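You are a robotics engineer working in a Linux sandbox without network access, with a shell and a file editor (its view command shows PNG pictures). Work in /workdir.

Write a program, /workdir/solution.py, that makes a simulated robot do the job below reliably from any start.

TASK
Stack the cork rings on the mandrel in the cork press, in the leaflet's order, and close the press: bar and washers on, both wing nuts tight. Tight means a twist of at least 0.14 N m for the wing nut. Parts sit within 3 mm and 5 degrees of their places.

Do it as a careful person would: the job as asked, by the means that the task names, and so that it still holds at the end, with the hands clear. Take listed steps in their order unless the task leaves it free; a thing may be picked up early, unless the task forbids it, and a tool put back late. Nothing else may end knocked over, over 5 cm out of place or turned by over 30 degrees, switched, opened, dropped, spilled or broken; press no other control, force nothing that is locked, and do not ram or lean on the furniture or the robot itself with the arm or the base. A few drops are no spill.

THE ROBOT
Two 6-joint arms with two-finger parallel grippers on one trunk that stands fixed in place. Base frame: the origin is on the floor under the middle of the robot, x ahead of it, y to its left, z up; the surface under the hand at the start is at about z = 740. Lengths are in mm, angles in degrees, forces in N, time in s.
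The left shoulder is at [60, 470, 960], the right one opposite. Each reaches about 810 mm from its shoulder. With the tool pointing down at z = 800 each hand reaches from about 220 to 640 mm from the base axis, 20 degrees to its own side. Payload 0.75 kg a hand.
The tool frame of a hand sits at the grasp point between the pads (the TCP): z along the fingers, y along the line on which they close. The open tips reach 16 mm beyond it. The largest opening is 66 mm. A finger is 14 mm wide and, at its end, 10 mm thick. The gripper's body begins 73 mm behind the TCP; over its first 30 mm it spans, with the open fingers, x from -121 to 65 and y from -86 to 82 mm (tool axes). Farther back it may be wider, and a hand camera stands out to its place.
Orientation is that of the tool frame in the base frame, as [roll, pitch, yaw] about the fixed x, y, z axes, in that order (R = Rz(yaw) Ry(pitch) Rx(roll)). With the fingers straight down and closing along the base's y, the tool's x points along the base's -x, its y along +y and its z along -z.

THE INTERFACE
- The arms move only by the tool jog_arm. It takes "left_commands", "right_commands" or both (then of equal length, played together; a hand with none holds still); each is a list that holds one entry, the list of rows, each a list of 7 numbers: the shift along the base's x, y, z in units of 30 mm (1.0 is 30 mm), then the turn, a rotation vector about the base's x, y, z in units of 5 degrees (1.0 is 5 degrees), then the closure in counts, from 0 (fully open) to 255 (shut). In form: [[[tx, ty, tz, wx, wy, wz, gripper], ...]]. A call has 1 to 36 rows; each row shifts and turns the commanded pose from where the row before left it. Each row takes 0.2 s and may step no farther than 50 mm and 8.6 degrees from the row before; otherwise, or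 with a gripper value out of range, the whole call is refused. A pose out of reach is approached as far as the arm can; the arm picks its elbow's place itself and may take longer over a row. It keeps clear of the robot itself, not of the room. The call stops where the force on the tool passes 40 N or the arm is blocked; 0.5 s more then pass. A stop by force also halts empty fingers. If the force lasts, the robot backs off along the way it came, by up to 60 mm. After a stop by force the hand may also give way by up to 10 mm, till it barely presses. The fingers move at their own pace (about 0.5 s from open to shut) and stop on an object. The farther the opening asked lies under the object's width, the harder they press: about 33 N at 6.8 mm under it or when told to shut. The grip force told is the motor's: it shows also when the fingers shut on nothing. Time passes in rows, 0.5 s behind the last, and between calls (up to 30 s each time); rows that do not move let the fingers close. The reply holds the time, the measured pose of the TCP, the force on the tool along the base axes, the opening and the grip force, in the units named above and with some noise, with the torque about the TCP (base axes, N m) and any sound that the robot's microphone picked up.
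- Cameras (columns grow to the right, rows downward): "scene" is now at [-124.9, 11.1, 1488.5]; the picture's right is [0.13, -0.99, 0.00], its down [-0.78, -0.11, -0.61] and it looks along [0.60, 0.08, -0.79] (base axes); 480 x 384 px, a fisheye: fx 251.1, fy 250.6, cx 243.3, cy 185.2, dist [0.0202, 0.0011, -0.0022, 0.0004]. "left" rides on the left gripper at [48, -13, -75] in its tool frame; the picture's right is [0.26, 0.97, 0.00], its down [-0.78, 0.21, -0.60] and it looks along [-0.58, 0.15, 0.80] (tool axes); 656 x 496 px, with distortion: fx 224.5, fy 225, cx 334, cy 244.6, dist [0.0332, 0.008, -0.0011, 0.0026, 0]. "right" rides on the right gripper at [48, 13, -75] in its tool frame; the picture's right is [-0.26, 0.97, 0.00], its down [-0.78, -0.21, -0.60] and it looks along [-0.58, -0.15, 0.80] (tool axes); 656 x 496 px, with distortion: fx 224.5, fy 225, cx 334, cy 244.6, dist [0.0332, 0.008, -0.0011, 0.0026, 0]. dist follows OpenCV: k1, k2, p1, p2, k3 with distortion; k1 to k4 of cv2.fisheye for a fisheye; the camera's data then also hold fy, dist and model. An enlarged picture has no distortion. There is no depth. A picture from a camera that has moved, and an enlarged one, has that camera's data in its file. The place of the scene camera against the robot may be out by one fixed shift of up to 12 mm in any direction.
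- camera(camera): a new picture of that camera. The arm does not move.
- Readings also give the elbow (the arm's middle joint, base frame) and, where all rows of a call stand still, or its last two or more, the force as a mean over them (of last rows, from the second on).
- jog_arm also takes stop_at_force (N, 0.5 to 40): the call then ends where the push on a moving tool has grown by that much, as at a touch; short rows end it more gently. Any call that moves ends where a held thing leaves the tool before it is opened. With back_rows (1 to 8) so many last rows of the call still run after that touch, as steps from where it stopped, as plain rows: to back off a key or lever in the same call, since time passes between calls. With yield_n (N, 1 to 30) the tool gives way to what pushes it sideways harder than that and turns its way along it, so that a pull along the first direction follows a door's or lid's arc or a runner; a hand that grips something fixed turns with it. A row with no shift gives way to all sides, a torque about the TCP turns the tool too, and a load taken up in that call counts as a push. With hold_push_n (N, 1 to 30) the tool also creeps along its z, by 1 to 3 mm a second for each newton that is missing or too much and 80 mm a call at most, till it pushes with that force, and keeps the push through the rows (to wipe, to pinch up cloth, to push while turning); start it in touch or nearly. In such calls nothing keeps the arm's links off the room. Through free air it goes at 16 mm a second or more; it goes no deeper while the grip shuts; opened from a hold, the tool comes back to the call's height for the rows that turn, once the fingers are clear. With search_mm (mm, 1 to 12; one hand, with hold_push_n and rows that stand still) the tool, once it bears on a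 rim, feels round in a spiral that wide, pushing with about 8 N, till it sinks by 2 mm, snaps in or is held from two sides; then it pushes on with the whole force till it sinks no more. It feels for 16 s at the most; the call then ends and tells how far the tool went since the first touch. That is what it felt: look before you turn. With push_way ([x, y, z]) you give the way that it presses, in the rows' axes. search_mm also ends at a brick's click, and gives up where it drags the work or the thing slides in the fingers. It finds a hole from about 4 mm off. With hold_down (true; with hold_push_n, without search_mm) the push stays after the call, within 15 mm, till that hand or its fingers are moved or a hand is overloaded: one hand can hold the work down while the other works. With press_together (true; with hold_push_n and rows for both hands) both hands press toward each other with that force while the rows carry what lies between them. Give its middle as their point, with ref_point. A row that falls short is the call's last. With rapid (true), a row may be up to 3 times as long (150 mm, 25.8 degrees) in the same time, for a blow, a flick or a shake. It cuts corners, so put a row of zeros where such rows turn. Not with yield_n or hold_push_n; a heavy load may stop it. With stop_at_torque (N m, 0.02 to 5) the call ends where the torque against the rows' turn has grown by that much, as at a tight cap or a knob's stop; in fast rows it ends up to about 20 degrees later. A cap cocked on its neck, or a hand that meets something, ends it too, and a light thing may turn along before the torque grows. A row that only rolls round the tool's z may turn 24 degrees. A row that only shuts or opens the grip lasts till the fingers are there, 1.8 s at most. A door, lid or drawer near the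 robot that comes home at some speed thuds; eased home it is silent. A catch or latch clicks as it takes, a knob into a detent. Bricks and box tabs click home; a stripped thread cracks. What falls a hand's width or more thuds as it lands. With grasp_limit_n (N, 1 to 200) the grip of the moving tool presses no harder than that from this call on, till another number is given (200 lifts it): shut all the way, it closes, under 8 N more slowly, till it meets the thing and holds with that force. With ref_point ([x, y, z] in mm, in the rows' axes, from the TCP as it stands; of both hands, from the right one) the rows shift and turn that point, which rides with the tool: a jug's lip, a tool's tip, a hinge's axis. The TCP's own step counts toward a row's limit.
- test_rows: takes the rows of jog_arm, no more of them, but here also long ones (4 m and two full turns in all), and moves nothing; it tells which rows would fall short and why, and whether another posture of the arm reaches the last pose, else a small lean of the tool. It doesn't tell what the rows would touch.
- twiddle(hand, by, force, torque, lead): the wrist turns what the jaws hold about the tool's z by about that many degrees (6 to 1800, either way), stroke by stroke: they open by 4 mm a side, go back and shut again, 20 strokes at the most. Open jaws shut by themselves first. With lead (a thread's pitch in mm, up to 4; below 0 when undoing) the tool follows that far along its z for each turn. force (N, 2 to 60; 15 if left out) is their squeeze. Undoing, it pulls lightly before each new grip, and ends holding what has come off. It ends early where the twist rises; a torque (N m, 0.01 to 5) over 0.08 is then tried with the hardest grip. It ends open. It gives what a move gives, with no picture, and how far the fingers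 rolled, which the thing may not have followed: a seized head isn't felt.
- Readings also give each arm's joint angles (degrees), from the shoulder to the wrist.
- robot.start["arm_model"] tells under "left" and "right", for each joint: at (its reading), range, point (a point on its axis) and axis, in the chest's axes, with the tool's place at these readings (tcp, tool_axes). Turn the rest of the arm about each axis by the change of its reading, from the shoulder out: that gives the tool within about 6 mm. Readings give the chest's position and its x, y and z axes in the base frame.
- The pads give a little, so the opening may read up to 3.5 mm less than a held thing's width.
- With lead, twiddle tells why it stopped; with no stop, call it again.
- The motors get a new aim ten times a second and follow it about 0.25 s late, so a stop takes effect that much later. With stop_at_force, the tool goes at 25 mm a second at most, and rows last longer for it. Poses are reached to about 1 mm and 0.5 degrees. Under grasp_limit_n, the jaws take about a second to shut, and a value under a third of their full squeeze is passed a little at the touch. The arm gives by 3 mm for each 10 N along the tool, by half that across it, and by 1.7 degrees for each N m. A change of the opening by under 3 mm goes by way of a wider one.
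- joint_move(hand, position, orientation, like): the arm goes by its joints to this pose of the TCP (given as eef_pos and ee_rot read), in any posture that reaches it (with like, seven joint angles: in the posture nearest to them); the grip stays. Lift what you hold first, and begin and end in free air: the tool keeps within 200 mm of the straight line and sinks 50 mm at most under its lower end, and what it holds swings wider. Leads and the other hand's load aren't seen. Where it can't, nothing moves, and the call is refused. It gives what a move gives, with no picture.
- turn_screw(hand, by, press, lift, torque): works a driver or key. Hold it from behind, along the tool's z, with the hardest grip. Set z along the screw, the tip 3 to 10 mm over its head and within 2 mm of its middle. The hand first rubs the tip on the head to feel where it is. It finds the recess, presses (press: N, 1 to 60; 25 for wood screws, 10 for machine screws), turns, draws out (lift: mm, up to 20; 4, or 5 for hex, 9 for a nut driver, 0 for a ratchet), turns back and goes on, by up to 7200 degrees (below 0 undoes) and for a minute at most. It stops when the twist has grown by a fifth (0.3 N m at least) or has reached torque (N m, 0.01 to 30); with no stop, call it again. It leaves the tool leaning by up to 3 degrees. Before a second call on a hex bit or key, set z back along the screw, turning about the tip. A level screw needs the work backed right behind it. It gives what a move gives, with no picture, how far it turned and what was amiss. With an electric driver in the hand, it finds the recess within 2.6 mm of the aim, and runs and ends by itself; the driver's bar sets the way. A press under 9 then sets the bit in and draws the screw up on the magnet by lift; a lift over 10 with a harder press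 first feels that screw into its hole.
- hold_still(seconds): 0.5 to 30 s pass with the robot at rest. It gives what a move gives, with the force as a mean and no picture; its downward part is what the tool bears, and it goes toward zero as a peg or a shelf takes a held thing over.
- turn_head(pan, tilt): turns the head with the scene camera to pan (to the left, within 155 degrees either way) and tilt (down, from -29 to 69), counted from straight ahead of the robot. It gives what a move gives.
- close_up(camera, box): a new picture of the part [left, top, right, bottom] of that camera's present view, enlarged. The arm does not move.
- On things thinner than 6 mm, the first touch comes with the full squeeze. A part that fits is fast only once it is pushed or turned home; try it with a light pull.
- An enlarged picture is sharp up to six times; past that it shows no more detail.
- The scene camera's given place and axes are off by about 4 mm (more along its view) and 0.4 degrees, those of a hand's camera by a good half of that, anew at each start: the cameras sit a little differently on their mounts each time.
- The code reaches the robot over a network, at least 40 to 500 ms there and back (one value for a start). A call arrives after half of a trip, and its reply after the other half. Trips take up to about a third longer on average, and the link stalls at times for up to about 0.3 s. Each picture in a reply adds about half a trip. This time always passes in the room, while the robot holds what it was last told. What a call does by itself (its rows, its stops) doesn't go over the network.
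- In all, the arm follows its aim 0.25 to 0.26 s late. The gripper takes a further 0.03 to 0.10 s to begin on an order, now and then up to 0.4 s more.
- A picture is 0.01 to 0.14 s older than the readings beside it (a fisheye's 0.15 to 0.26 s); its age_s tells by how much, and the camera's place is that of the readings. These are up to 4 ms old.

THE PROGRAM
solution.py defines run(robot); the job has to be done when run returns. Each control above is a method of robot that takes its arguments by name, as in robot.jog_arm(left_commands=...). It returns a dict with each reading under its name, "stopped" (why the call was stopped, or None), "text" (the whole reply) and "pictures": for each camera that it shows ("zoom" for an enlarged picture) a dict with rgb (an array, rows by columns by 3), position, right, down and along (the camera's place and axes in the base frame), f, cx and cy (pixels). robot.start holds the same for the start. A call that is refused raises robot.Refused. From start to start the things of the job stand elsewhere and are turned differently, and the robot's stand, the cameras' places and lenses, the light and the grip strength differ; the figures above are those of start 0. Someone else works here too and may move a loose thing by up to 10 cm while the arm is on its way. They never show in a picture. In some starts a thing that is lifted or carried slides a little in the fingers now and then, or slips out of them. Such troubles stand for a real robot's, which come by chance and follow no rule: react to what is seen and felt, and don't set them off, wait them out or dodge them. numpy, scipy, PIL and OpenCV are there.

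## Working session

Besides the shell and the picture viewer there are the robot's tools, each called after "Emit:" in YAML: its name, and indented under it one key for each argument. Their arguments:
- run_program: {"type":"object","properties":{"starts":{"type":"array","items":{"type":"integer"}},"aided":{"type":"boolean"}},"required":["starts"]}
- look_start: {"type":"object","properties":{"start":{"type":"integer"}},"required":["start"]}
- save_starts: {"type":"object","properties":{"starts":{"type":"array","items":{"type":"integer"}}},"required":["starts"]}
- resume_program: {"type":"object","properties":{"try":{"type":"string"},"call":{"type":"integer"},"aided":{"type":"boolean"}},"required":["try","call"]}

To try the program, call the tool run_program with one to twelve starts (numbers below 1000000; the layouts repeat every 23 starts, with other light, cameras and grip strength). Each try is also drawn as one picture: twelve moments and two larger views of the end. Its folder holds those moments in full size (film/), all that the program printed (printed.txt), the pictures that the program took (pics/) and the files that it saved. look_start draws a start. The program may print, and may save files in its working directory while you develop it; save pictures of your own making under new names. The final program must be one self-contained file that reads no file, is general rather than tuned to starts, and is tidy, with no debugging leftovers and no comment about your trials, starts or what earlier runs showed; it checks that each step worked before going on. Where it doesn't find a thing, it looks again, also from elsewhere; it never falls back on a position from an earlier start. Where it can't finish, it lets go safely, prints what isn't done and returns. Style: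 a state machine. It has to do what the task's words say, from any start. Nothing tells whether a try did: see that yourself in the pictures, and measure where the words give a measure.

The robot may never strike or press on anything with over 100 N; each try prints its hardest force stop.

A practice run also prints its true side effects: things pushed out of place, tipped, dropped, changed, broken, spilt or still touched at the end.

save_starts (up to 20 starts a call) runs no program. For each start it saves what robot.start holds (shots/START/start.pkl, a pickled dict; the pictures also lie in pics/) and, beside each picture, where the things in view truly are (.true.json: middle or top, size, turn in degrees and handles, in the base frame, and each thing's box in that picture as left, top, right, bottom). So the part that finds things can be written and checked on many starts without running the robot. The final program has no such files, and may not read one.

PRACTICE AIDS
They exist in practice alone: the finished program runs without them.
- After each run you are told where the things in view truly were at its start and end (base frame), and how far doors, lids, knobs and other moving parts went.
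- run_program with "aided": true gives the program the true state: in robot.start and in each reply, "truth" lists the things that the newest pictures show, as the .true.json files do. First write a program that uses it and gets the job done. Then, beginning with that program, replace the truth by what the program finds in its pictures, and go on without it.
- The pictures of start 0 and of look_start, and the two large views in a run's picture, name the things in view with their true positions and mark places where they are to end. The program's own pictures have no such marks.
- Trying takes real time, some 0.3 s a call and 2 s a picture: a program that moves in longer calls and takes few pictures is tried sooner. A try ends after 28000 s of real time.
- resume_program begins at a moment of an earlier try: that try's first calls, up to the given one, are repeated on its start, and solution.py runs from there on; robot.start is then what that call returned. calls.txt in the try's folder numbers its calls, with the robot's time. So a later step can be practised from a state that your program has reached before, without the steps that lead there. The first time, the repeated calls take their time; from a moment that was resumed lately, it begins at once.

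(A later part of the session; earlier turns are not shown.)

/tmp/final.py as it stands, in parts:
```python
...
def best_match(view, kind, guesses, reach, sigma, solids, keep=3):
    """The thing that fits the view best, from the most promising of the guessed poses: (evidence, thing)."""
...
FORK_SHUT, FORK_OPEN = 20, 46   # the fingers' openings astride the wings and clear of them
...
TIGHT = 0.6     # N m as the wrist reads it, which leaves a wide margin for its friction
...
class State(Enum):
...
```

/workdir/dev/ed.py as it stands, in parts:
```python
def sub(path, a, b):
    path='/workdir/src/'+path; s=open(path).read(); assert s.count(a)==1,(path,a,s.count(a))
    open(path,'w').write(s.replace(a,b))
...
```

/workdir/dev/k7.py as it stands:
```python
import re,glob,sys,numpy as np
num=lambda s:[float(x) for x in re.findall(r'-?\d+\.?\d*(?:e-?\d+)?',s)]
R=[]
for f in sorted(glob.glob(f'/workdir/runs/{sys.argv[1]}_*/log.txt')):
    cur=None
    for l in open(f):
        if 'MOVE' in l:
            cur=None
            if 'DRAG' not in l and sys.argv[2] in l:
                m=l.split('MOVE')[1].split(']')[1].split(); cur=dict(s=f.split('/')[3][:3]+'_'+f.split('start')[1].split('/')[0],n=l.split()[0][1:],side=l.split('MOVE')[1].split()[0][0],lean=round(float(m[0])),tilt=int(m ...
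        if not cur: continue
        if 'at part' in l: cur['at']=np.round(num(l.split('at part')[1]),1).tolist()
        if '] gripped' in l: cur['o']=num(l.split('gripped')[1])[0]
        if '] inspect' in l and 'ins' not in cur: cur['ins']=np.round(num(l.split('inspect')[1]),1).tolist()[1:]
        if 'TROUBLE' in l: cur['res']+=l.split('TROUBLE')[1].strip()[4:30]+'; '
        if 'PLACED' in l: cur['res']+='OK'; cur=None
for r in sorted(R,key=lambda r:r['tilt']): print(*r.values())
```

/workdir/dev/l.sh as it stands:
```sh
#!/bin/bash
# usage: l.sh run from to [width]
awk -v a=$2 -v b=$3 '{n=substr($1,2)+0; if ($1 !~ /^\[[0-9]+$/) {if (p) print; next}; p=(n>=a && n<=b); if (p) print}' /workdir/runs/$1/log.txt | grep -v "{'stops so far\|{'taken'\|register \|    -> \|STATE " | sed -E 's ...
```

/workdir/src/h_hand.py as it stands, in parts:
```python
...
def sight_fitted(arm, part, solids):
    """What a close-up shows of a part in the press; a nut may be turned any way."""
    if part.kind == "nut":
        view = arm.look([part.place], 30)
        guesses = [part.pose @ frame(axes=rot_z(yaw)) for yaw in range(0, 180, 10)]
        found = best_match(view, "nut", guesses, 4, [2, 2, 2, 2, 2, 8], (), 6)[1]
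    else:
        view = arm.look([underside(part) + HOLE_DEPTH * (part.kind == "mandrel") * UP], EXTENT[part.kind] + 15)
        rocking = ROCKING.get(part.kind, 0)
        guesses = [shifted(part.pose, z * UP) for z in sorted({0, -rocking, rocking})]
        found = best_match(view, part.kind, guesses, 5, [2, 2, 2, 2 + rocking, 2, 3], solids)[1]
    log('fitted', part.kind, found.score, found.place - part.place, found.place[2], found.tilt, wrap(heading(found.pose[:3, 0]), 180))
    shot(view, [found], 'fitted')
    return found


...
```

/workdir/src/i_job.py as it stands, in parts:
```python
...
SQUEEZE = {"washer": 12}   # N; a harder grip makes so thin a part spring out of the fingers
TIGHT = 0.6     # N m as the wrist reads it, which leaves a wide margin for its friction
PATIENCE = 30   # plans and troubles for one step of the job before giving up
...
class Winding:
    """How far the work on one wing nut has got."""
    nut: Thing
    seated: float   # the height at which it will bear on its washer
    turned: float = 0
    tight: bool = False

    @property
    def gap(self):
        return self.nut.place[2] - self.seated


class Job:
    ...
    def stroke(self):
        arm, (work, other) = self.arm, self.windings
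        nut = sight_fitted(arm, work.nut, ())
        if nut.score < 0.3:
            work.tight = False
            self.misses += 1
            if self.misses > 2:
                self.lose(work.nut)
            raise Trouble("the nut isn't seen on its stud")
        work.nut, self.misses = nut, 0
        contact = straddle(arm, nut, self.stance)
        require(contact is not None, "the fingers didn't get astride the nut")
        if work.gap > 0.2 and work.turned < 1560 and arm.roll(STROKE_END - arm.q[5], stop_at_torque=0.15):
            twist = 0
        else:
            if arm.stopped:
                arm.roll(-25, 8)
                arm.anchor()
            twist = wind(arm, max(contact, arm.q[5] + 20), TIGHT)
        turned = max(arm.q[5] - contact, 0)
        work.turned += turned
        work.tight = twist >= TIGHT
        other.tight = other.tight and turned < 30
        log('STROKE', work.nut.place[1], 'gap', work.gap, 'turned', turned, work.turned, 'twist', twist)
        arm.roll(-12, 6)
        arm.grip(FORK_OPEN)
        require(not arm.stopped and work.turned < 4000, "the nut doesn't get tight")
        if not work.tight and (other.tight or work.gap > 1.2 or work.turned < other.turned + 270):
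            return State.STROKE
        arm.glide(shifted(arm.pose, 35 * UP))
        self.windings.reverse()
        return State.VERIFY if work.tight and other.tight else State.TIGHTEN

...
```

```bash
cd /workdir/dev; cat > e1.py <<'EOF'
from ed import *
sub('h_hand', '''found = best_match(view, "nut", guesses, 4, [2, 2, 2, 2, 2, 8], (), 6)[1]''', '''found = best_match(view, "nut", guesses, 4, [2, 2, 2, 2, 2, 8], (), len(guesses))[1]''')
sub('i_job', 'TIGHT = 0.6 ', 'TIGHT = 0.5 ')
sub('i_job', '''    tight: bool = False

''', '''    tight: bool = False    # whether the last stroke on it ended at the full twist
    proven: bool = False   # and did so without turning it, with the other nut not turned since

''')
sub('i_job', '''            work.tight = False
            self.misses += 1''', '''            work.tight = work.proven = False
            self.misses += 1''')
sub('i_job', '''        work.tight = twist >= TIGHT
        other.tight = other.tight and turned < 30
''', '''        work.tight = twist >= TIGHT and arm.opening > FORK_SHUT   # the wings spread the fingers; mere rubbing doesn't
        work.proven, other.proven = work.tight and turned < 30, other.proven and turned < 30
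''')
sub('i_job', 'return State.VERIFY if work.tight and other.tight else State.TIGHTEN', 'return State.VERIFY if work.proven and other.proven else State.TIGHTEN')
EOF
cat ed.py; python3 e1.py; python3 k7.py '04[0]' washer; cd ..; dev/l.sh 040_start119 595 700 190
```

```text
def sub(path, a, b):
    path='/workdir/src/'+path; s=open(path).read(); assert s.count(a)==1,(path,a,s.count(a))
    open(path,'w').write(s.replace(a,b))
def between(path, a, b, new):
    """replace from the start of a up to (not including) b"""
    path='/workdir/src/'+path; s=open(path).read(); assert s.count(a)==1,(path,a,s.count(a)); i=s.index(a); j=s.index(b,i+1) if b else len(s)
    open(path,'w').write(s[:i]+new+s[j:])
040_109 504 l 0 10 23.8 OK [0.5, 0.3, 1.2, 0.6, 0.1, -0.4, 9.6] 22.8 [-0.4, 0.3, -0.4, -0.3, -0.4, 0.0, 22.8]
040_112 497 r 0 10 23.8 OK [-0.2, -0.1, 0.5, 0.2, -0.0, 0.0, 13.3] 22.3 [0.5, -0.3, 0.3, -0.1, -0.6, 0.0, 22.3]
040_109 473 r 1 15 23.8  [1.4, -0.4, 0.4, 0.3, -0.4, -0.1, 11.8] 22.8 [0.1, -0.1, -1.0, -0.1, 0.0, 0.0, 22.8]
040_109 534 r 1 15 23.8  [-0.4, 0.2, -0.1, 0.2, -0.5, -0.2, 12.1] 22.6 [-1.6, -0.1, 0.3, -0.3, 1.0, 0.1, 22.6]
040_109 562 l 0 15 23.8 OK [0.9, -0.4, -0.1, -0.7, -0.2, 0.5, 7.8] 22.7 [-1.1, 0.2, -0.2, -0.4, -0.5, 0.1, 22.7]
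040_112 490 r 1 15 23.8 washer lies otherwise than; 
040_113 699 r 0 15 23.8 OK [-0.6, -0.1, 0.5, -0.1, -0.4, 0.0, 12.5] 22.9 [1.0, -0.1, -1.1, -0.4, 0.4, 0.1, 22.9]
040_119 677 r 0 15 23.8 OK [0.1, 0.2, -0.1, 0.4, -0.5, 0.5, 11.6] 22.8 [-0.0, -0.0, -0.5, 0.1, 0.8, -0.0, 22.8]
040_112 525 r 1 20 23.8 OK [-0.7, 0.4, -0.4, 0.2, -0.0, -0.6, 10.9] 22.9 [0.5, -0.1, -0.1, 0.3, 0.7, -0.1, 22.9]
040_114 533 r 0 20 23.8 OK [-0.0, -0.0, -0.4, -0.4, 0.6, -0.2, 12.2] 22.5 [-0.5, -0.1, 0.3, -0.7, 0.8, 0.2, 22.5]
040_119 661 r 1 20 23.8 washer wasn't gripped;  [0.4, 1.5, -0.6, -0.1, -0.0, 0.1, 8.0] 22.7
040_94 501 r 2 20 23.8 OK [1.4, 0.4, 0.0, -0.0, 0.2, -0.1, 9.4] 23.0 [-1.0, -0.0, -0.3, -0.1, 0.3, 0.0, 23.0]
040_113 723 r 0 30 23.8 OK [0.6, 1.9, -0.3, -0.0, 0.1, 0.4, 7.0] 22.9 [-1.9, 0.3, -0.5, -1.5, -2.3, 0.8, 22.9]
040_119 601 r 1 30 23.8 hand couldn't get there;  [-1.1, -0.8, -1.4, 0.1, -0.2, 0.1, 8.2] 22.8
040_119 631 l 1 30 23.8 hand couldn't get there;  [1.0, -0.1, -0.6, 0.0, -0.4, -0.4, 8.6] 22.5
040_114 566 r 1 40 23.8 OK [-1.2, 0.5, -1.3, 0.9, 0.2, -0.6, 9.2] 22.6 [0.1, -0.1, 0.6, -0.0, 0.2, 0.0, 22.2]
040_119 708 r 0 40 23.8 OK [-0.4, 0.0, -0.2, 0.1, -0.3, -0.3, 7.3] 22.6 [-1.4, -0.5, -2.7, -1.3, 1.2, 1.1, 22.6]
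040_94 530 l 0 40 23.8 OK [-0.1, -0.3, -1.3, 0.0, -0.2, -0.8, 9.4] 23.1 [-0.3, 0.2, 0.8, -0.0, 0.2, 0.0, 23.1]
595 sink -4.0 -> [0.34 -0.26 -4.19] miss [0.48 -0.15] 1.16 0
596 sink -9.0 -> [-0.42 0.86 -11.5] miss [-0.05 1.15] -1.9 0
597 down 0 [0.44 0.73 -1.84] 1.69
601 fitted bar 0.76 [1.07 1.95 -2.1] 908.25 0.32 -0.46
601 PLACED bar 14 0.76 [1.07 1.95 -2.1 0.25 -0.2 -0.07]
601 move washer 1.51 [1.51] 0.64
601 MOVE right washer [417.46 6.93 741.02] 0.61 30 1 23.8 37.8 0 to [518.79 -95.9 918.35]
607 sight washer 0.76 [-0.12 0.25 0.66 -0.07 0.01 -0.] [417.35 7.18 741.68] 0.58
609 sight washer 0.79 [-0.5 0.01 0.31 -0.14 0.31 -0.] [416.85 7.19 741.99] 0.24
611 down [-1.09 -0.83 -1.37] 8.24
611 at part [-1.09 -0.83 -1.37 0.1 -0.2 0.06] 8.24
613 gripped 22.8
616 ! jog_arm {'stopped': 'stopped in row 8 (right hand): the held thing left the tool; the commanded pose is now the measured one', 'heard': 'thud', 'stopped in row 8 (right hand)': 'the he
616 TROUBLE the hand couldn't get there
619 anchored True [0.03 -1.98 0.47 -0.27 -0.72 0.37]
631 found [('nut', 361.0, -238.0, 745.0, 3, 0.8), ('washer', 534.0, -159.0, 741.0, 0, 0.71), ('nut', 646.0, -287.0, 745.0, 3, 0.68), ('washer', 421.0, -1.0, 741.0, 1, 0.67)] missing []
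631 move washer 2.07 [2.07] 0.64
631 MOVE left washer [420.58 -1.39 741.04] 0.95 30 1 23.8 37.8 0 to [519.57 20.09 918.35]
636 sight washer 0.73 [-0.09 0.71 0.01 0.51 -1.6 -0.01] [420.48 -0.68 741.05] 0.77
638 sight washer 0.78 [0.13 -0.34 0.59 -0.53 0.33 -0.] [420.62 -1.03 741.64] 0.35
641 down [0.63 -0.14 -0.69] 5.94
642 down [1.04 -0.11 -0.57] 8.61
642 at part [1.04 -0.11 -0.57 0.05 -0.42 -0.45] 8.61
644 gripped 22.5
646 ! jog_arm {'stopped': 'stopped in row 13 (left hand): the held thing left the tool; the commanded pose is now the measured one', 'heard': 'thud', 'stopped in row 13 (left hand)': 'the he
646 TROUBLE the hand couldn't get there
649 anchored True [-0.02 -2.27 1.01 1.35 -0.89 -1.68]
661 found [('nut', 361.0, -238.0, 745.0, 3, 0.8), ('washer', 534.0, -159.0, 741.0, 0, 0.71), ('nut', 646.0, -287.0, 745.0, 3, 0.7), ('washer', 417.0, -19.0, 741.0, 1, 0.7)] missing []
661 move washer 2.07 [2.07] 0.94
661 MOVE right washer [416.89 -19.19 740.94] 0.7 20 1 23.8 37.8 0 to [518.79 -95.9 918.35]
667 sight washer 0.74 [-0.4 -0.52 -0.17 0.37 -1.13 -0.01] [416.49 -19.71 740.77] 0.91
669 sight washer 0.78 [-0.13 0.16 0.69 -0.39 0.13 -0.] [416.36 -19.55 741.46] 0.53
671 down [1.39 0.92 -0.31] 6.56
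672 down [0.43 1.49 -0.58] 7.98
672 at part [0.43 1.49 -0.58 -0.07 -0.03 0.07] 7.98
674 gripped 22.7
675 ! jog_arm {'stopped': 'stopped in row 7 (right hand): the held thing left the tool; the commanded pose is now the measured one', 'stopped in row 7 (right hand)': 'the held thing left the
676 TROUBLE the washer wasn't gripped
677 move washer 2.51 [2.51] 0.99
677 MOVE right washer [416.49 -19.71 741.27] 0.0 15 1 23.8 37.8 0 to [518.79 -95.9 918.35]
679 anchored True [-0.19 -1.18 0.03 -0.19 -0.64 0.14]
682 sight washer 0.73 [-0.33 -0.61 -0.45 0.94 -0.68 -0.] [416.16 -20.32 740.82] 1.16
684 sight washer 0.71 [-0.16 0.64 1.18 -0.19 -0.03 -0.] [416. -19.68 742.] 1.03
689 down [-0.69 -0.36 -0.73] 2.87
690 down [0.14 0.23 -0.08] 11.59
690 at part [0.14 0.23 -0.08 0.44 -0.53 0.54] 11.59
692 gripped 22.8
699 inspect 0.77 [-0.03 -0.04 -0.51 0.08 0.81 -0.03] 22.8
699 mouth 0.77 31 [-0.34 0.05 0.01]
700 near [1.02 -1.54 3.18] 2.36Traceback (most recent call last):
  File "/workdir/dev/e1.py", line 2, in <module>
    sub('h_hand', '''found = best_match(view, "nut", guesses, 4, [2, 2, 2, 2, 2, 8], (), 6)[1]''', '''found = best_match(view, "nut", guesses, 4, [2, 2, 2, 2, 2, 8], (), len(guesses))[1]''')
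    ~~~^^^^^^^^^^^^^^^^^^^^^^^^^^^^^^^^^^^^^^^^^^^^^^^^^^^^^^^^^^^^^^^^^^^^^^^^^^^^^^^^^^^^^^^^^^^^^^^^^^^^^^^^^^^^^^^^^^^^^^^^^^^^^^^^^^^^^^^^^^^^^^^^^^^^^^^^^^^^^^^^^^^^^^^^^^^^^^^^^^^^^^^
  File "/workdir/dev/ed.py", line 2, in sub
    path='/workdir/src/'+path; s=open(path).read(); assert s.count(a)==1,(path,a,s.count(a))
                                 ~~~~^^^^^^
FileNotFoundError: [Errno 2] No such file or directory: '/workdir/src/h_hand'
```

```bash
cd /workdir; cat src/g_plan.py
```

```text
# ---------------------------------------------------------------------------------------------
# Choosing how to take a part, how to set it down and where to look from.
# ---------------------------------------------------------------------------------------------

CORNER = np.array([8.5, 0, TIP])   # the fingertips' corner on the camera's side
ALL_ROUND = tuple(range(0, 360, 10))


@dataclass(frozen=True)
class Hold:
    """A way to hold a part."""
    kind: str
    tilt: float               # of the fingers from the part's axis
    price: float              # what speaks against it
    width: float
    height: float             # of the fingertips' corner over the part's underside
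    turns: tuple = ALL_ROUND  # about the part's axis
    aside: float = 0          # how far from the axis, toward the wrist
    firm: bool = True         # whether it will do for fitting the part

    def grip(self, turn=None, higher=0):
        """The tool's pose in the part's frame."""
        lift, axes, size = self.height + higher, pointing(0, self.tilt), HEIGHT[self.kind]
        behind = min(-5 * axes[0, 0], 0.35 * abs(size - lift) / math.tan(math.radians(max(self.tilt, 1))))
        return (frame(axes=rot_z(self.turns[0] if turn is None else turn))
                @ frame([-behind - self.aside, 0, lift - size / 2] - axes @ CORNER, axes))

    def levels(self, part):
        """What it costs to take the part so much higher up than the hold says."""
        if part.kind == "mandrel" and part.tilt > 45:
            return {}
        return {-2.5: 0, 0: 0.5} if part.kind == "washer" and part.tilt > 6 else LEVELS[part.kind]

    def grounded(self, higher):
        """Whether the fingertips then have to touch what the part lies on."""
        return self.height + higher == 0

    def skews(self, part):
        """By how much the shutting fingers may turn the part."""
        return (0, -15, 15, -30, 30, -42, 42) if part.kind == "nut" and self.width < 20 and part.tilt < 10 else (0,)


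class Pinch(Hold):
    """A nut that lies on its side, held by the tips of its wings; the tilt is from the vertical."""

    def grip(self, turn=None, higher=0):
        return (frame(9.55 * UP, ON_SIDE["nut"][:3, :3].T @ pointing(turn, self.tilt))
                @ frame([-np.interp(self.tilt, (-15, 15), (PAD_X[0] + 1.7, PAD_X[1] - 1.7)), 0, 3.3 - TIP]))

    def levels(self, part):
        return {0: 0}


class Scoop(Hold):
    """The mandrel taken as it lies, with the lowest corner of the fingertips level with its lowest line."""

    def grip(self, turn=None, higher=0):
        axes, corner = pointing(0, self.tilt), np.array([PAD_X[self.tilt > 90], 0, TIP])
        return (frame(axes=rot_z(self.turns[0] if turn is None else turn))
                @ frame([ROD - higher, 0, self.height - HEIGHT[self.kind] / 2] - axes @ corner, axes))

    def levels(self, part):
        return {-4: 0, 0: 0.3} if part.tilt > 45 else {}

    def grounded(self, higher):
        return higher == 0


def holds(kind, prices, *more, way=Hold):
    return [way(kind, tilt, price, *more) for tilt, price in prices.items()]


RING_TILTS = {0: 0.4, 15: 0, 25: 0, 34: 0.1, 43: 0.4, 49: 0.8, 58: 1.5}
HOLDS = {
    "mandrel": (holds("mandrel", {25: 0.2, 35: 0, 43: 0, 55: 0.2, 62: 0.4, 70: 0.6}, 6.3, 50)
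                + holds("mandrel", {55: 1, 62: 1, 70: 1}, 6.3, 110, ALL_ROUND, 0, False)
                + holds("mandrel", {55: 1.4, 62: 1.1, 70: 1, 76: 1.1}, 6.3, 54, (180,), way=Scoop)
                + holds("mandrel", dict.fromkeys(range(60, 121, 15), 1.5), 6.3, 88, (180,), 0, False, way=Scoop)),
    "bar": (holds("bar", {0: 0, 12: 0, 24: 0.1, 34: 0.3, 43: 0.7}, 30, 3, (-90, 90))
            + holds("bar", {12: 0.9, 24: 0.9, 34: 1.0, 43: 1.4}, 30, 3, (-90, 90), 25)
            + holds("bar", {0: 1.5, 15: 1.5, 30: 1.5, 43: 1.8}, 30, 3, (-90, 90), 55, False)
            + holds("bar", {0: 1.5, 15: 1.5, 30: 1.5}, 30, 3, (-90, 90), -55, False)),
    "washer": holds("washer", {0: 3.0, 10: 0, 15: 0, 20: 0.2, 30: 0.8, 40: 1.8}, 23.8, 0, ALL_ROUND, 1),
    "nut": (holds("nut", {0: 0, 10: 0.1, 20: 0.3, 30: 0.8, 40: 1.3, 49: 2}, 14.8, 1.2, (0, 180))
            + holds("nut", {0: 1.2, 15: 1.2, 30: 1.2, 43: 1.5}, 3.4, 9.5, (0, 180), 10, False)
            + holds("nut", {0: 1.5, 15: 1.5, 30: 1.5, 43: 1.8}, 37.4, 9, (-90, 90), 0, False)),
    **{kind: holds(kind, RING_TILTS, 31.7, 2 if HEIGHT[kind] > 10 else 0.7) for kind in RINGS}}
# Pinches in which a nut can be set upright, and those in which it can only be laid down another way round.
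RIGHTING = (holds("nut", {78: 0, 65: 0, 50: 0.3, 46: 0.8}, 37.4, 0, (90,), 0, False, way=Pinch)
            + holds("nut", {-68: 0.2, -57: 0.2, -42: 0.5, -38: 0.9}, 37.4, 0, (-90,), 0, False, way=Pinch))
SHIFTING = holds("nut", dict.fromkeys((-20, 0, 20, 40), 0), 37.4, 0, (-90, 90), 0, False, way=Pinch)
LEVELS = {"mandrel": {0: 0}, "washer": {0: 0}, "nut": {0: 0, 3: 0.5}, "bar": {0: 0, 3: 0.5, 6.5: 1.1},
          **{kind: {0: 0, 3: 0.5, 6.5: 1.3} if HEIGHT[kind] > 10 else {0: 0, 1.5: 0.4, 3: 1} for kind in RINGS}}
ON_SIDE = {"nut": frame(8.6 * UP, rot([120, 0, 0])), "mandrel": frame(ROD * UP, rot_y(90))}


@dataclass(frozen=True, eq=False)
class Seat:
    """Where a part is to be put, and how far above that it meets its rod or hole, if any."""
    pose: np.ndarray
    depth: float = 0
    turns: tuple = ALL_ROUND

    def at(self, height, turn=0):
        return self.pose @ frame(height * UP, rot_z(turn))

    def moved(self, motion):
        return Seat(motion @ self.pose, self.depth, self.turns)


@dataclass(frozen=True, eq=False)
class Carry:
    """Taking a part to its seat in the press or, failing that, to a handier spot on the table."""
    arm: Arm
    part: Thing
    hold: Hold
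    grip: np.ndarray   # the tool's pose in the part's frame, as it is held
    skew: float        # by how much the shutting fingers turn the part
    opening: float
    grounded: bool     # whether the fingertips have to touch what the part lies on
    seat: Seat = None

    @property
    def key(self):
        return self.arm.side, self.hold

    def tool(self, part):
        return part.pose @ frame(axes=rot_z(self.skew)) @ self.grip

    def room(self, part, obstacles):
        """How much room the open fingers have as they close in on the part; none if they'd miss the ground."""
        if self.grounded and obstacles.finger_room(self.tool(part), self.opening) > 4:
            return -1
        return min(obstacles.finger_room(approach(part.kind, self.tool(part), share), self.opening, floor=False)
                   for share in (0, 0.3))


@dataclass(frozen=True, eq=False)
class Drag:
    """Drawing a part along the table with the shut fingertips pressed on it, best with a corner in its bore."""
    arm: Arm
    part: Thing
    axes: np.ndarray
    aside: np.ndarray   # where the part is pressed, from the middle of its top
    shift: np.ndarray = None
    key, opening = "drag", 0

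    @property
    def point(self):
        """The lowest point of the shut fingertips."""
        return np.array([np.interp(-self.axes[2, 0], (-0.12, 0.12), PAD_X),
                         np.interp(-self.axes[2, 1], (-0.12, 0.12), (-PAD_THICKNESS, PAD_THICKNESS)), TIP])

    def tool(self, part):
        return frame(apply(part.pose, HEIGHT[part.kind] / 2 * UP) + self.aside - self.axes @ self.point, self.axes)

    def end(self, tool):
        """Where the drag takes the hand from that pose; it turns along with the arm."""
        start = apply(tool, self.point)
        outward = start - shoulder(self.arm.side)
        turn = heading(outward + self.shift) - heading(outward)
        return frame(start + self.shift, rot_z(turn)) @ shifted(tool, -start)


def backed(tool, distance):
    return tool @ frame(-distance * UP)


def approach(kind, tool, share=1):
    """The tool's pose before it closes in on a part."""
    if kind == "mandrel":
        return backed(tool, 45 * share)
    return shifted(tool, 35 * share * unit(UP - tool[2, 1] * tool[:3, 1]))


def finger_cost(room):
    return np.inf if room < 0.5 else 2 * np.exp(-room / 2.5)


def body_cost(room):
    return np.inf if room < 4 else 4 * np.exp(-room / 7)


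def cheapest(options, extra=lambda option: 0):
    """The best of (cost, option) pairs, once the dear extra cost is added: (cost, option)."""
    best = (np.inf, None)
    for cost, option in sorted(options, key=itemgetter(0)):
        if cost >= best[0]:
            break
        best = min(best, (cost + extra(option), option), key=itemgetter(0))
    return best


def best_posture(arm, options, extra):
    """The best of (price, tool pose, option) triples, with the arm's strain and the extra cost: (cost, option)."""
    def rest(item):
        least, tool, option = item
        cost = effort(arm.side, arm.calibration.joints(tool, 1)) - least
        return cost + extra(tool, option) if cost < np.inf else cost

    cost, item = cheapest([(price + least, (least, tool, option)) for price, tool, option in options
                           for least in [strain(solve(arm.side, tool), 7)]], rest)
    return cost, item and item[2]


def plan_pick(arm, part, hold, obstacles):
    """The best way for this arm to take the part in that hold: (cost, grasp)."""
    if span(part.place, shoulder(arm.side)) > 830:
        return np.inf, None
    grasps = {}

    def extra(tool, choice):
        turn, skew = choice
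        start = approach(part.kind, tool)
        cost = body_cost(min(obstacles.body_room(arm.side, pose) for pose in (tool, start)))
        if cost + effort(arm.side, arm.calibration.joints(start, 1)) == np.inf:
            return np.inf
        width = max(hold.width, 30 * math.sin(math.radians(abs(skew))) + 4 * bool(skew))
        more, grasps[choice] = cheapest(
            [(price + 0.2 * (7 - play), Carry(arm, part, hold, hold.grip(turn, higher), skew, width + 2 * play,
                                              hold.grounded(higher)))
             for higher, price in hold.levels(part).items() for play in (7, 4, 2.5)],
            lambda grasp: finger_cost(grasp.room(part, obstacles)))
        return cost + more

    options = [((skew / 36) ** 2, part.pose @ hold.grip(turn + skew), (turn, skew))
               for turn in hold.turns for skew in hold.skews(part)]
    cost, choice = best_posture(arm, [option for option in options if option[1][2, 2] < -0.3], extra)
    return cost, grasps.get(choice)


def released(width):
    """The fingers' opening when they have let go of a part of that width."""
    return width + (11 if width > 25 else 16)


def descent(side, hold, grip, seat, turn, obstacles):
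    """How near to its seat the hand can bring the part, and what that costs: (cost, height)."""
    best, crowding = (np.inf, None), 0
    for height in np.linspace(seat.depth, 0, math.ceil(seat.depth / 12) + 1):
        tool = seat.at(height, turn) @ grip
        room = obstacles.finger_room(tool, released(hold.width), floor=False) - 3 * (hold.kind in RINGS)
        crowding = max(crowding, finger_cost(room) + body_cost(obstacles.body_room(side, tool)))
        cost = crowding + effort(side, solve(side, tool)) / 4
        if cost == np.inf:
            break
        if height == 0 or hold.kind in RINGS and height < seat.depth:
            best = min(best, (cost + (height / 80) ** 2, height))
    return best


def plan_place(arm, hold, grip, seat, obstacles):
    """The best turn about its axis with which to bring the part to its seat: (cost, turn)."""
    above = seat.depth + 20 * bool(seat.depth)
    return best_posture(arm, [(0, seat.at(above, turn) @ grip, turn) for turn in seat.turns],
                        lambda _, turn: descent(arm.side, hold, grip, seat, turn, obstacles)[0])


def laid(kind, grip, spot):
    """The grip as it counts for laying a part on a spot: if the hand is too low, the part drops the last bit."""
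    if kind == "mandrel":
        grip = frame(axes=rot_z(-heading(grip[:3, 2]))) @ grip
    excess = angle_between(grip[:3, 2], -UP) - (48 if grip[2, 0] < 0 else 38)
    leaning = excess > 3 and spot.pose[2, 2] > 0.5
    lean = frame(axes=rot(leaning * excess * unit(np.cross(grip[:3, 2], -UP))))
    solids = Thing(kind, spot.pose @ lean).solids + fingers(spot.pose @ lean @ grip, 0)
    return shifted(lean @ grip, (TABLE - min(solid.low[2] for solid in solids)) * spot.pose[2, :3])


def hand_cost(arm, tool, opening, obstacles):
    return finger_cost(obstacles.finger_room(tool, opening)) + body_cost(obstacles.body_room(arm.side, tool))


def plan_hook(arm, part, obstacles):
    """The best way for this arm to press its fingertips on the part: (cost, drag)."""
    wings = Obstacles(part.solids[1:])

    def crowding(tool, _):
        cost = hand_cost(arm, tool, 0, obstacles)
        if cost == np.inf or any(wings.distance(solid, 1) < -1 for solid in fingers(tool, 0)):
            return np.inf
        return max(cost, hand_cost(arm, shifted(tool, 35 * UP), 0, obstacles))

    outward = heading(part.place - shoulder(arm.side))
    stances = [pointing(outward + azimuth, tilt) @ rot_z(roll) for azimuth in range(-90, 91, 10)
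               for tilt in (*range(0, 53, 4), 60, 68, 76) for roll in range(-105, 106, 15)]
    for asides in ([0 * UP], circle(8, 0 * UP, 6)[:, 0])[:1 + (part.kind == "washer")]:
        drags = [Drag(arm, part, axes, aside) for axes in stances for aside in asides]
        cost, drag = best_posture(arm, [(np.exp(-np.abs(drag.axes[2, :2]).min() / 0.15), drag.tool(part), drag)
                                        for drag in drags], crowding)
        if drag:
            break
    return cost, drag


def plan_look(arm, point, distance, obstacles):
    """The best tool pose from which to see a point that far ahead of the fingers: (cost, pose)."""
    around = point + circle(12, 4 * UP, 6)[:, 0]

    def extra(pose, _):
        eye = (pose @ arm.calibration.mount)[:3, 3]
        hidden = np.any([solid.hides(eye, around) for solid in obstacles.solids if solid.high[2] > TABLE + 20], 0)
        return body_cost(min(obstacles.room(arm.side, pose, WIDEST, 40)) - 10) + 6 * hidden.mean()

    poses = [backed(frame(point, pointing(azimuth, tilt)), distance)
             for azimuth in ALL_ROUND[::3] for tilt in (0, 15, 30, 45)]
    return best_posture(arm, [(1 + pose[2, 2], pose, pose) for pose in poses], extra)


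def on_side(part):
    return part.kind == "nut" and part.tilt > 60


def variants(part):
    """The frames in which a part may be taken: a round one with its y level, a lying one from either end."""
    if part.kind == "bar":
        poses = [max((part.pose @ frame(axes=rot_y(turn)) for turn in (0, 180)), key=lambda pose: pose[2, 2])]
    elif part.kind == "nut":
        poses = [part.pose @ frame(axes=rot_z(180 * (on_side(part) and part.pose[2, 1] < 0)))]
    else:
        poses = [part.pose @ frame(axes=rot_y(turn)) for turn in (0, 180)[:1 + (part.tilt > 60)]]
        poses = [pose @ frame(axes=rot_z(heading(pose[2, :2]))) for pose in poses]
    return [Thing(part.kind, pose, part.score) for pose in poses]


# ---------------------------------------------------------------------------------------------
# What is known of the table and of the things on it, and the moves that this allows.
# ---------------------------------------------------------------------------------------------

ORDER = ("mandrel", "burl", "burl", "red", "plain", "plain", "plain", "green", "plain", "plain", "plain",
         "red", "burl", "bar", "washer", "washer", "nut", "nut")
ROD_TOP = BLOCK_TOP - HOLE_DEPTH + HEIGHT["mandrel"]
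RELAY_PRICE, DRAG_PRICE = 1.0, 2.0


class Bench:
    def __init__(self, outline, fixtures, loose):
        self.outline, self.fixtures, self.loose, self.placed = outline, fixtures, loose, []
        self.press = fixtures[0]
        left, right = max(outline[:, 1].max(), 660), min(outline[:, 1].min(), -660)
        self.walls = [block((-200, 900), ys, (TABLE, 1500)) for ys in ((right - 200, right), (left, left + 200))]
        self.failures = Counter()   # of each kind of move, since the last part was fitted
        self.phantoms = []          # parts that weren't there when the hand came for them
        self.unsure = []            # a part that was let go of in the press and hasn't been seen there yet

    @property
    def things(self):
        return self.fixtures + self.placed + self.unsure + self.loose

    @property
    def kind(self):
        return ORDER[len(self.placed)]

    @property
    def candidates(self):
        return [part for part in self.loose if part.kind == self.kind]

    @property
    def missing(self):
        return lacking(ORDER, self.placed + self.loose)

    def others(self, part):
        return [thing for thing in self.things if span(thing.place, part.place) > 0.01]

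    def forget(self, part):
        self.loose = [thing for thing in self.loose if span(thing.place, part.place) > 0.01]

    def note(self, part):
        """Take in a part that a hand has seen, set down on what is under it; gives it as noted."""
        self.loose = [thing for thing in self.loose if span(thing.place, part.place) > 15]
        pose = part.pose if part.tilt > 4 else frame(part.place, swing(part.pose[:3, 2], UP) @ part.pose[:3, :3])
        self.loose.append(rested(Thing(part.kind, pose, part.score), part.place + UP, solids_of(self.things), 3, 3))
        return self.loose[-1]

    def update(self, found):
        """Take in a new survey; of the parts that it doesn't show, keep as many as are lacking."""
        old, self.loose = self.loose, found
        for part in old:
            if part.kind in self.missing and all(span(part.place, thing.place) > 15 for thing in self.loose):
                self.loose.append(part)

    def flat(self, kind, point):
        """A part lying flat under that point."""
        return rested(Thing(kind, frame([*point[:2], TABLE + 12])), np.r_[point[:2], 2000], solids_of(self.fixtures))

    def likely_places(self, hints):
        """Where to look for missing parts: at the hints, in the scene camera's blind spots, then all round."""
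        board = next((thing for thing in self.fixtures if thing.kind == "parts board"), self.press)
        stand = apply(board.pose, STAND)
        first = [*hints[:1], *apply(self.press.pose, [[55, -50, 0], [55, 50, 0]]), stand + 35 * unit(stand * [1, 1, 0]),
                 *hints[1:4]]
        middle = (board.place + first[0]) / 2
        return ([np.r_[point[:2], TABLE + 4] for point in first]
                + sorted((point + 4 * UP for point in self.grid(45, 10)
                          if min(span(point, shoulder(side)) for side in SIDES) < 740), key=lambda p: span(p, middle)))

    def obstacles(self, but=None):
        return Obstacles(solids_of(self.others(but) if but else self.things) + self.walls)

    def inside(self, point):
        """How far that point is from the table's edges."""
        return cv2.pointPolygonTest(np.float32(self.outline[:, :2]), (float(point[0]), float(point[1])), True)

    def grid(self, step, border):
        points = [np.array([x, y, TABLE]) for x in range(260, 720, step) for y in range(-750, 751, step)]
        return [point for point in points if self.inside(point) > border]

    def seats(self):
        """Where the next part may go."""
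        kind = self.kind
        level = BLOCK_TOP + sum(HEIGHT[thing.kind] for thing in self.placed if thing.kind in (*RINGS, "bar"))
        level += {"mandrel": -HOLE_DEPTH, "nut": HEIGHT["washer"]}.get(kind, 0)
        mouth = BLOCK_TOP if kind == "mandrel" else ROD_TOP if kind in RINGS else STUD_TOP
        poses = [self.press.pose @ frame([0, y, level + HEIGHT[kind] / 2]) for y in (-STUD_Y, STUD_Y)]
        if kind not in ("washer", "nut"):
            poses = [self.press.pose @ frame((level + HEIGHT[kind] / 2) * UP)]
        elif self.placed[-1].kind == kind:
            poses = [max(poses, key=lambda pose: span(pose[:3, 3], self.placed[-1].place))]
        return [Seat(pose, mouth - level, (0, 180) if kind == "bar" else ALL_ROUND) for pose in poses]

    def spots(self, kind, arm, lying=False):
        """Free spots on the table for a part, upright or on its side, from the handiest for this arm on."""
        obstacles, spots, lying = self.obstacles(), [], lying or kind == "mandrel"
        rest = ON_SIDE[kind] if lying else frame(HEIGHT[kind] / 2 * UP)
        period, ahead, turns = {"mandrel": (180, 0, (0,)), "nut": (360, 90, (0,)) if lying else (180, 0, (0, 180)),
                                "bar": (180, 90, (0, 180))}.get(kind, (1, 0, ALL_ROUND))
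        for point in self.grid(30, 50):
            way = point - shoulder(arm.side)
            distance = np.hypot(*way[:2])
            for yaw in range(0, 360 if lying else period, 30) if distance < 640 else ():
                pose = frame(point, rot_z(yaw)) @ rest
                room = obstacles.gap(Thing(kind, shifted(pose, UP)).solids[0], 50, floor=False)
                if room > (30 if kind == "nut" else 15):
                    spots.append((((distance - 500) / 120) ** 2 + abs(point[1]) / 200 + (50 - room) / 20
                                  + (wrap(heading(way) - yaw - ahead, period) / 60) ** 2, Seat(pose, 0, turns)))
        return [seat for _, seat in sorted(spots, key=itemgetter(0))]

    def price(self, arm, hold):
        return hold.price + 1.5 * max(self.failures[arm.side, hold], 0) ** 1.5

    def servings(self, arms):
        """What it costs each arm to bring the next part to each seat in each hold: (cost, (arm, hold, seat))."""
        obstacles = self.obstacles()
        options = [(self.price(arm, hold) + plan_place(arm, hold, hold.grip(), seat, obstacles)[0], (arm, hold, seat))
                   for arm in arms for hold in HOLDS[self.kind] if hold.firm for seat in self.seats()]
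        return [option for option in options if option[0] < np.inf]

    def grasps(self, arms, part, ways=None):
        """The best grasp for each arm and each way to hold the part: (cost, grasp)."""
        obstacles, ways = self.obstacles(part), ways or (RIGHTING if on_side(part) else HOLDS[part.kind])
        return [(cost + self.price(arm, hold), grasp) for arm in arms for hold in ways
                for variant in variants(part) for cost, grasp in [plan_pick(arm, variant, hold, obstacles)] if grasp]

    def direct(self, parts, servings):
        """The cheapest way to bring one of the parts straight to the press: (cost, carry)."""
        carries = {}

        def extra(option):
            part, (arm, hold, seat) = option
            cost, grasp = plan_pick(arm, part, hold, self.obstacles(part))
            carries[option] = grasp and replace(grasp, seat=seat)
            return cost

        parts = [variant for part in parts for variant in variants(part)]
        cost, option = cheapest([(cost, (part, serving)) for cost, serving in servings for part in parts], extra)
        return cost, carries.get(option)

    def relay(self, grasps, spots, onward):
        """The cheapest way to carry a part, in one of the grasps, to one of the spots: (cost, carry)."""
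        carries = []

        def laying(grasp):
            grip = laid(grasp.part.kind, grasp.grip, spot)
            return plan_place(grasp.arm, grasp.hold, grip, spot, self.obstacles(grasp.part))[0]

        for rank, spot in enumerate(spots[:300] if grasps else ()):
            if rank > 5 and cheapest(carries)[1]:
                break
            cost, grasp = cheapest(grasps, laying)
            if grasp:
                cost += RELAY_PRICE + onward(Thing(grasp.part.kind, spot.pose))
                carries.append((cost, replace(grasp, seat=spot)))
        return cheapest(carries)

    def turn_about(self, arms, nut):
        """The cheapest way to lay a nut, still on its side, so that it can be set upright: (cost, carry)."""
        grasps = self.grasps(arms, nut, SHIFTING)
        spots = self.spots("nut", cheapest(grasps)[1].arm, True) if grasps else []
        cost, carry = self.relay(grasps, spots, lambda moved: cheapest(self.grasps(arms, moved))[0])
        return cost + RELAY_PRICE + 4, carry

    def drags(self, hook, obstacles):
        """The drags from that hook that keep clear of the obstacles: in each direction the longest, and a few more."""
        arm, part = hook.arm, hook.part
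        for way in range(0, 360, 15):
            clear = []
            for length in range(10, 151, 10):
                drag = replace(hook, shift=length * rot_z(way)[:, 0])
                tool, moved = drag.end(hook.tool(part)), Thing(part.kind, shifted(part.pose, drag.shift + UP / 2))
                if (effort(arm.side, arm.calibration.joints(tool, 1)) + hand_cost(arm, tool, 0, obstacles) == np.inf
                        or obstacles.gap(moved.solids[0], 5, floor=False) < min(length / 10 - 2, 4)
                        or self.inside(moved.place) < 40):
                    break
                clear.append(drag)
            yield from clear[:0:-4]

    def drag(self, arms, part):
        """The cheapest way to draw a part to where it can be taken, or at least into the open: (cost, drag)."""
        obstacles, options = self.obstacles(part), []
        for arm in arms if part.kind not in ("mandrel", "bar") and part.tilt < 42 else ():
            cost, hook = plan_hook(arm, part, obstacles)
            if hook:
                options += [(cost + np.linalg.norm(drag.shift) / 150, drag) for drag in self.drags(hook, obstacles)]

        def onward(drag):
            moved = self.flat(part.kind, part.place + drag.shift)
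            gain = span(moved.place, self.press.place) - span(part.place, self.press.place)
            ways = [(hold.price, (arm, hold)) for arm in arms for hold in HOLDS[part.kind]]
            return min(12 - gain / 30, cheapest(ways, lambda way: plan_pick(way[0], moved, way[1], obstacles)[0])[0])

        cost, drag = cheapest(options, onward)
        return cost + DRAG_PRICE + 8 * (part.kind == "nut") + self.failures[Drag.key], drag

    def next_move(self, arms, busy):
        """The best Carry or Drag for the part whose turn it is, or None; the busy arm is preferred."""
        parts = self.candidates
        servings = [(cost + 0.3 * (serving[0] is not busy), serving) for cost, serving in self.servings(arms)]
        if not servings:
            return None
        least, (server, _, _) = cheapest(servings)
        moves = [self.direct(parts, servings)]
        if cheapest(moves)[0] > least + 2:
            grasps = [grasp for part in parts for grasp in self.grasps(arms, part)]
            spots = self.spots(self.kind, server)
            moves.append(self.relay(grasps, spots, lambda part: self.direct([part], servings)[0]))
        for part in parts:
            if cheapest(moves)[0] > least + 5:
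                cost, move = (self.turn_about if on_side(part) else self.drag)(arms, part)
                moves.append((cost + least, move))
        log('move', self.kind, cheapest(moves)[0], np.array([m[0] for m in moves]), least)
        return cheapest(moves)[1]
```

```bash
cd /workdir/dev; sed -i "s/'h_hand'/'h_hand.py'/; s/'i_job'/'i_job.py'/" e1.py; python3 e1.py; cd ..; dev/l.sh 040_start94 425 500 230 | grep -v "sink \|near " | head -50; grep -m1 "loose" runs/040_start94/log.txt | cut -c1-900; dev/l.sh 040_start119 760 830 200 | grep -v "sink \|near " | head -40
```

```text
431 inspect 0.88 [0.03 -0.01 -0.02 -0.02 0.01 0.01] 30.2
432 down 9.78 [-1.15 -0.38 4.51] 0.82
433 home [0.91 1.67 4.] -0.58
434 home [0.44 0.61 4.66] -2.48
438 fitted burl 0.89 [0.25 0.38 -0.48] 896.8 0.14 -30.05
438 PLACED burl 13 0.89 [0.25 0.38 -0.48 0.15 -0.09 0.]
438 move bar inf [inf inf inf] 0.78
438 TROUBLE there is no way to take the bar
444 swept [282.93 525.32 744.] []
451 swept [533.64 -33.29 744.] []
456 swept [571.16 -326.83 744.] []
462 swept [395. 150. 744.] [('bar', 576.0, 98.0, 755.0, 6, 0.39)]
462 move bar inf [inf inf inf] 1.08
462 TROUBLE there is no way to take the bar
475 found [('bar', 423.0, -241.0, 760.0, 22, 0.89), ('nut', 332.0, -20.0, 744.0, 1, 0.79), ('washer', 405.0, 24.0, 741.0, 0, 0.73), ('nut', 320.0, -115.0, 744.0, 2, 0.7), ('washer', 610.0, -261.0, 741.0, 2, 0.68)] missing []
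475 move bar 2.32 [2.32] 1.08
475 MOVE right bar [422.89 -241.2 760.49] 21.75 34 0 30 44 0 to [478.65 16.72 910.35]
480 sight bar 0.93 [-0.22 -0.48 -0.08 0.44 0.73 -0.23] [422.67 -241.68 760.41] 22.59
482 sight bar 0.83 [0.32 -0.38 0.46 0.35 0.77 0.07] [422.99 -242.06 760.87] 23.43
487 at part [0.01 -0.38 0.55 -0.02 0.69 0.81] 5.72
488 gripped 29.4
493 inspect 0.8 [0.03 -0.52 -0.09 3.14 -0.77 -1.24] 29.4
497 down 0 [-0.38 0.4 -0.21] 3.69
[13 8s] loose [('mandrel', 541.0, -309.0, 836.0, 0, 0.8), ('bar', 283.0, 525.0, 761.0, 21, 0.39), ('plain', 359.0, 135.0, 746.0, 0, 0.76), ('plain', 342.0, 52.0, 746.0, 0, 0.76), ('burl', 467.0, 483.0, 746.0, 0, 0.74), ('plain', 415.0, -71.0, 746.0, 1, 0.74), ('burl', 482.0, 406.0, 753.0, 0, 0.73), ('red', 492.0, 133.0, 745.0, 8, 0.73), ('plain', 371.0, 302.0, 751.0, 20, 0.72), ('burl', 453.0, 180.0, 753.0, 1, 0.71), ('plain', 580.0, 67.0, 746.0, 1, 0.7), ('plain', 406.0, 239.0, 757.0, 14, 0.7), ('green', 625.0, 137.0, 743.0, 1, 0.69), ('red', 629.0, 291.0, 743.0, 2, 0.63), ('nut', 332.0, -20.0, 745.0, 1, 0.79), ('washer', 405.0, 24.0, 741.0, 0, 0.71), ('nut', 321.0, -115.0, 744.0, 2, 0.71), ('washer', 610.0, -261.0, 741.0, 2, 0.69)] missing []
762 pull -0.21 -11.84 [0.1 -3.35 0.4 -0.1 -0.33 0.13]
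766 fitted nut 0.68 [0.33 -1.53 -0.94] 929.45 0.36 17.0
766 PLACED nut 17 0.68 [0.33 -1.53 -0.94 0.47 -0.18 157.39]
766 move nut 5.98 [inf 5.98] 1.51
766 MOVE right nut [645.54 -286.52 744.66] 3.09 30 0 37.4 51.4 0 to [380. 30. 744.5]
772 sight nut 0.32 [-4. 5.07 2.89 -1.4 -2.55 -1.44] [641.54 -281.45 747.55] 3.48
772 TROUBLE the nut isn't where it was seen
785 found [] missing ['nut']
790 swept [645.54 -286.52 744.] [('nut', 638.0, -283.0, 752.0, 1, 0.95)]
790 move nut 3.41 [3.41] 1.51
790 MOVE right nut [637.59 -283.33 751.64] 0.0 40 0 14.8 33.0 30 to [519.57 20.09 923.85]
795 sight nut 0.69 [-0.16 -0.48 0.44 -0.02 -0.35 -0.79] [637.44 -283.81 752.08] 0.35
797 sight nut 0.54 [0.89 0.53 1.03 -0.62 0.17 -0.27] [638.32 -283.29 753.11] 0.66
798 at part [-0.41 0.58 -0.76 0.27 -0.03 -0.1] -1.23
799 gripped 13.5
805 inspect 0.38 [2.01 0.58 -0.17 0.63 40.19 2.36] 12.9
805 mouth 0.56 39 [-1.07 0.33 -0.01]
805 TROUBLE the nut has turned in the fingers
807 inspect 0.35 [1.71 0.12 -0.3 0.79 -15.42 -0.8] 12.9
814 laid [0.97 0.22 -0.93 1.43 -0.1 0.28] 2.77
818 sight nut 0.56 [4.08 2.66 0.93 0.56 0.6 -1.71] [384.08 -27.34 745.43] 0.82
818 move nut 2.34 [2.34] 1.51
818 MOVE left nut [384.08 -27.34 744.43] 0.0 30 0 14.8 28.8 0 to [519.57 20.09 923.85]
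826 sight nut 0.71 [2.05 0.61 1.04 0.65 0.01 -0.7] [386.13 -26.73 745.47] 0.65
828 sight nut 0.67 [0.08 0.01 -0.32 -0.41 -0.02 -0.03] [386.21 -26.72 745.15] 0.24
830 at part [0. -0.4 -0.1 -0.08 0.09 -0.18] -0.01
```

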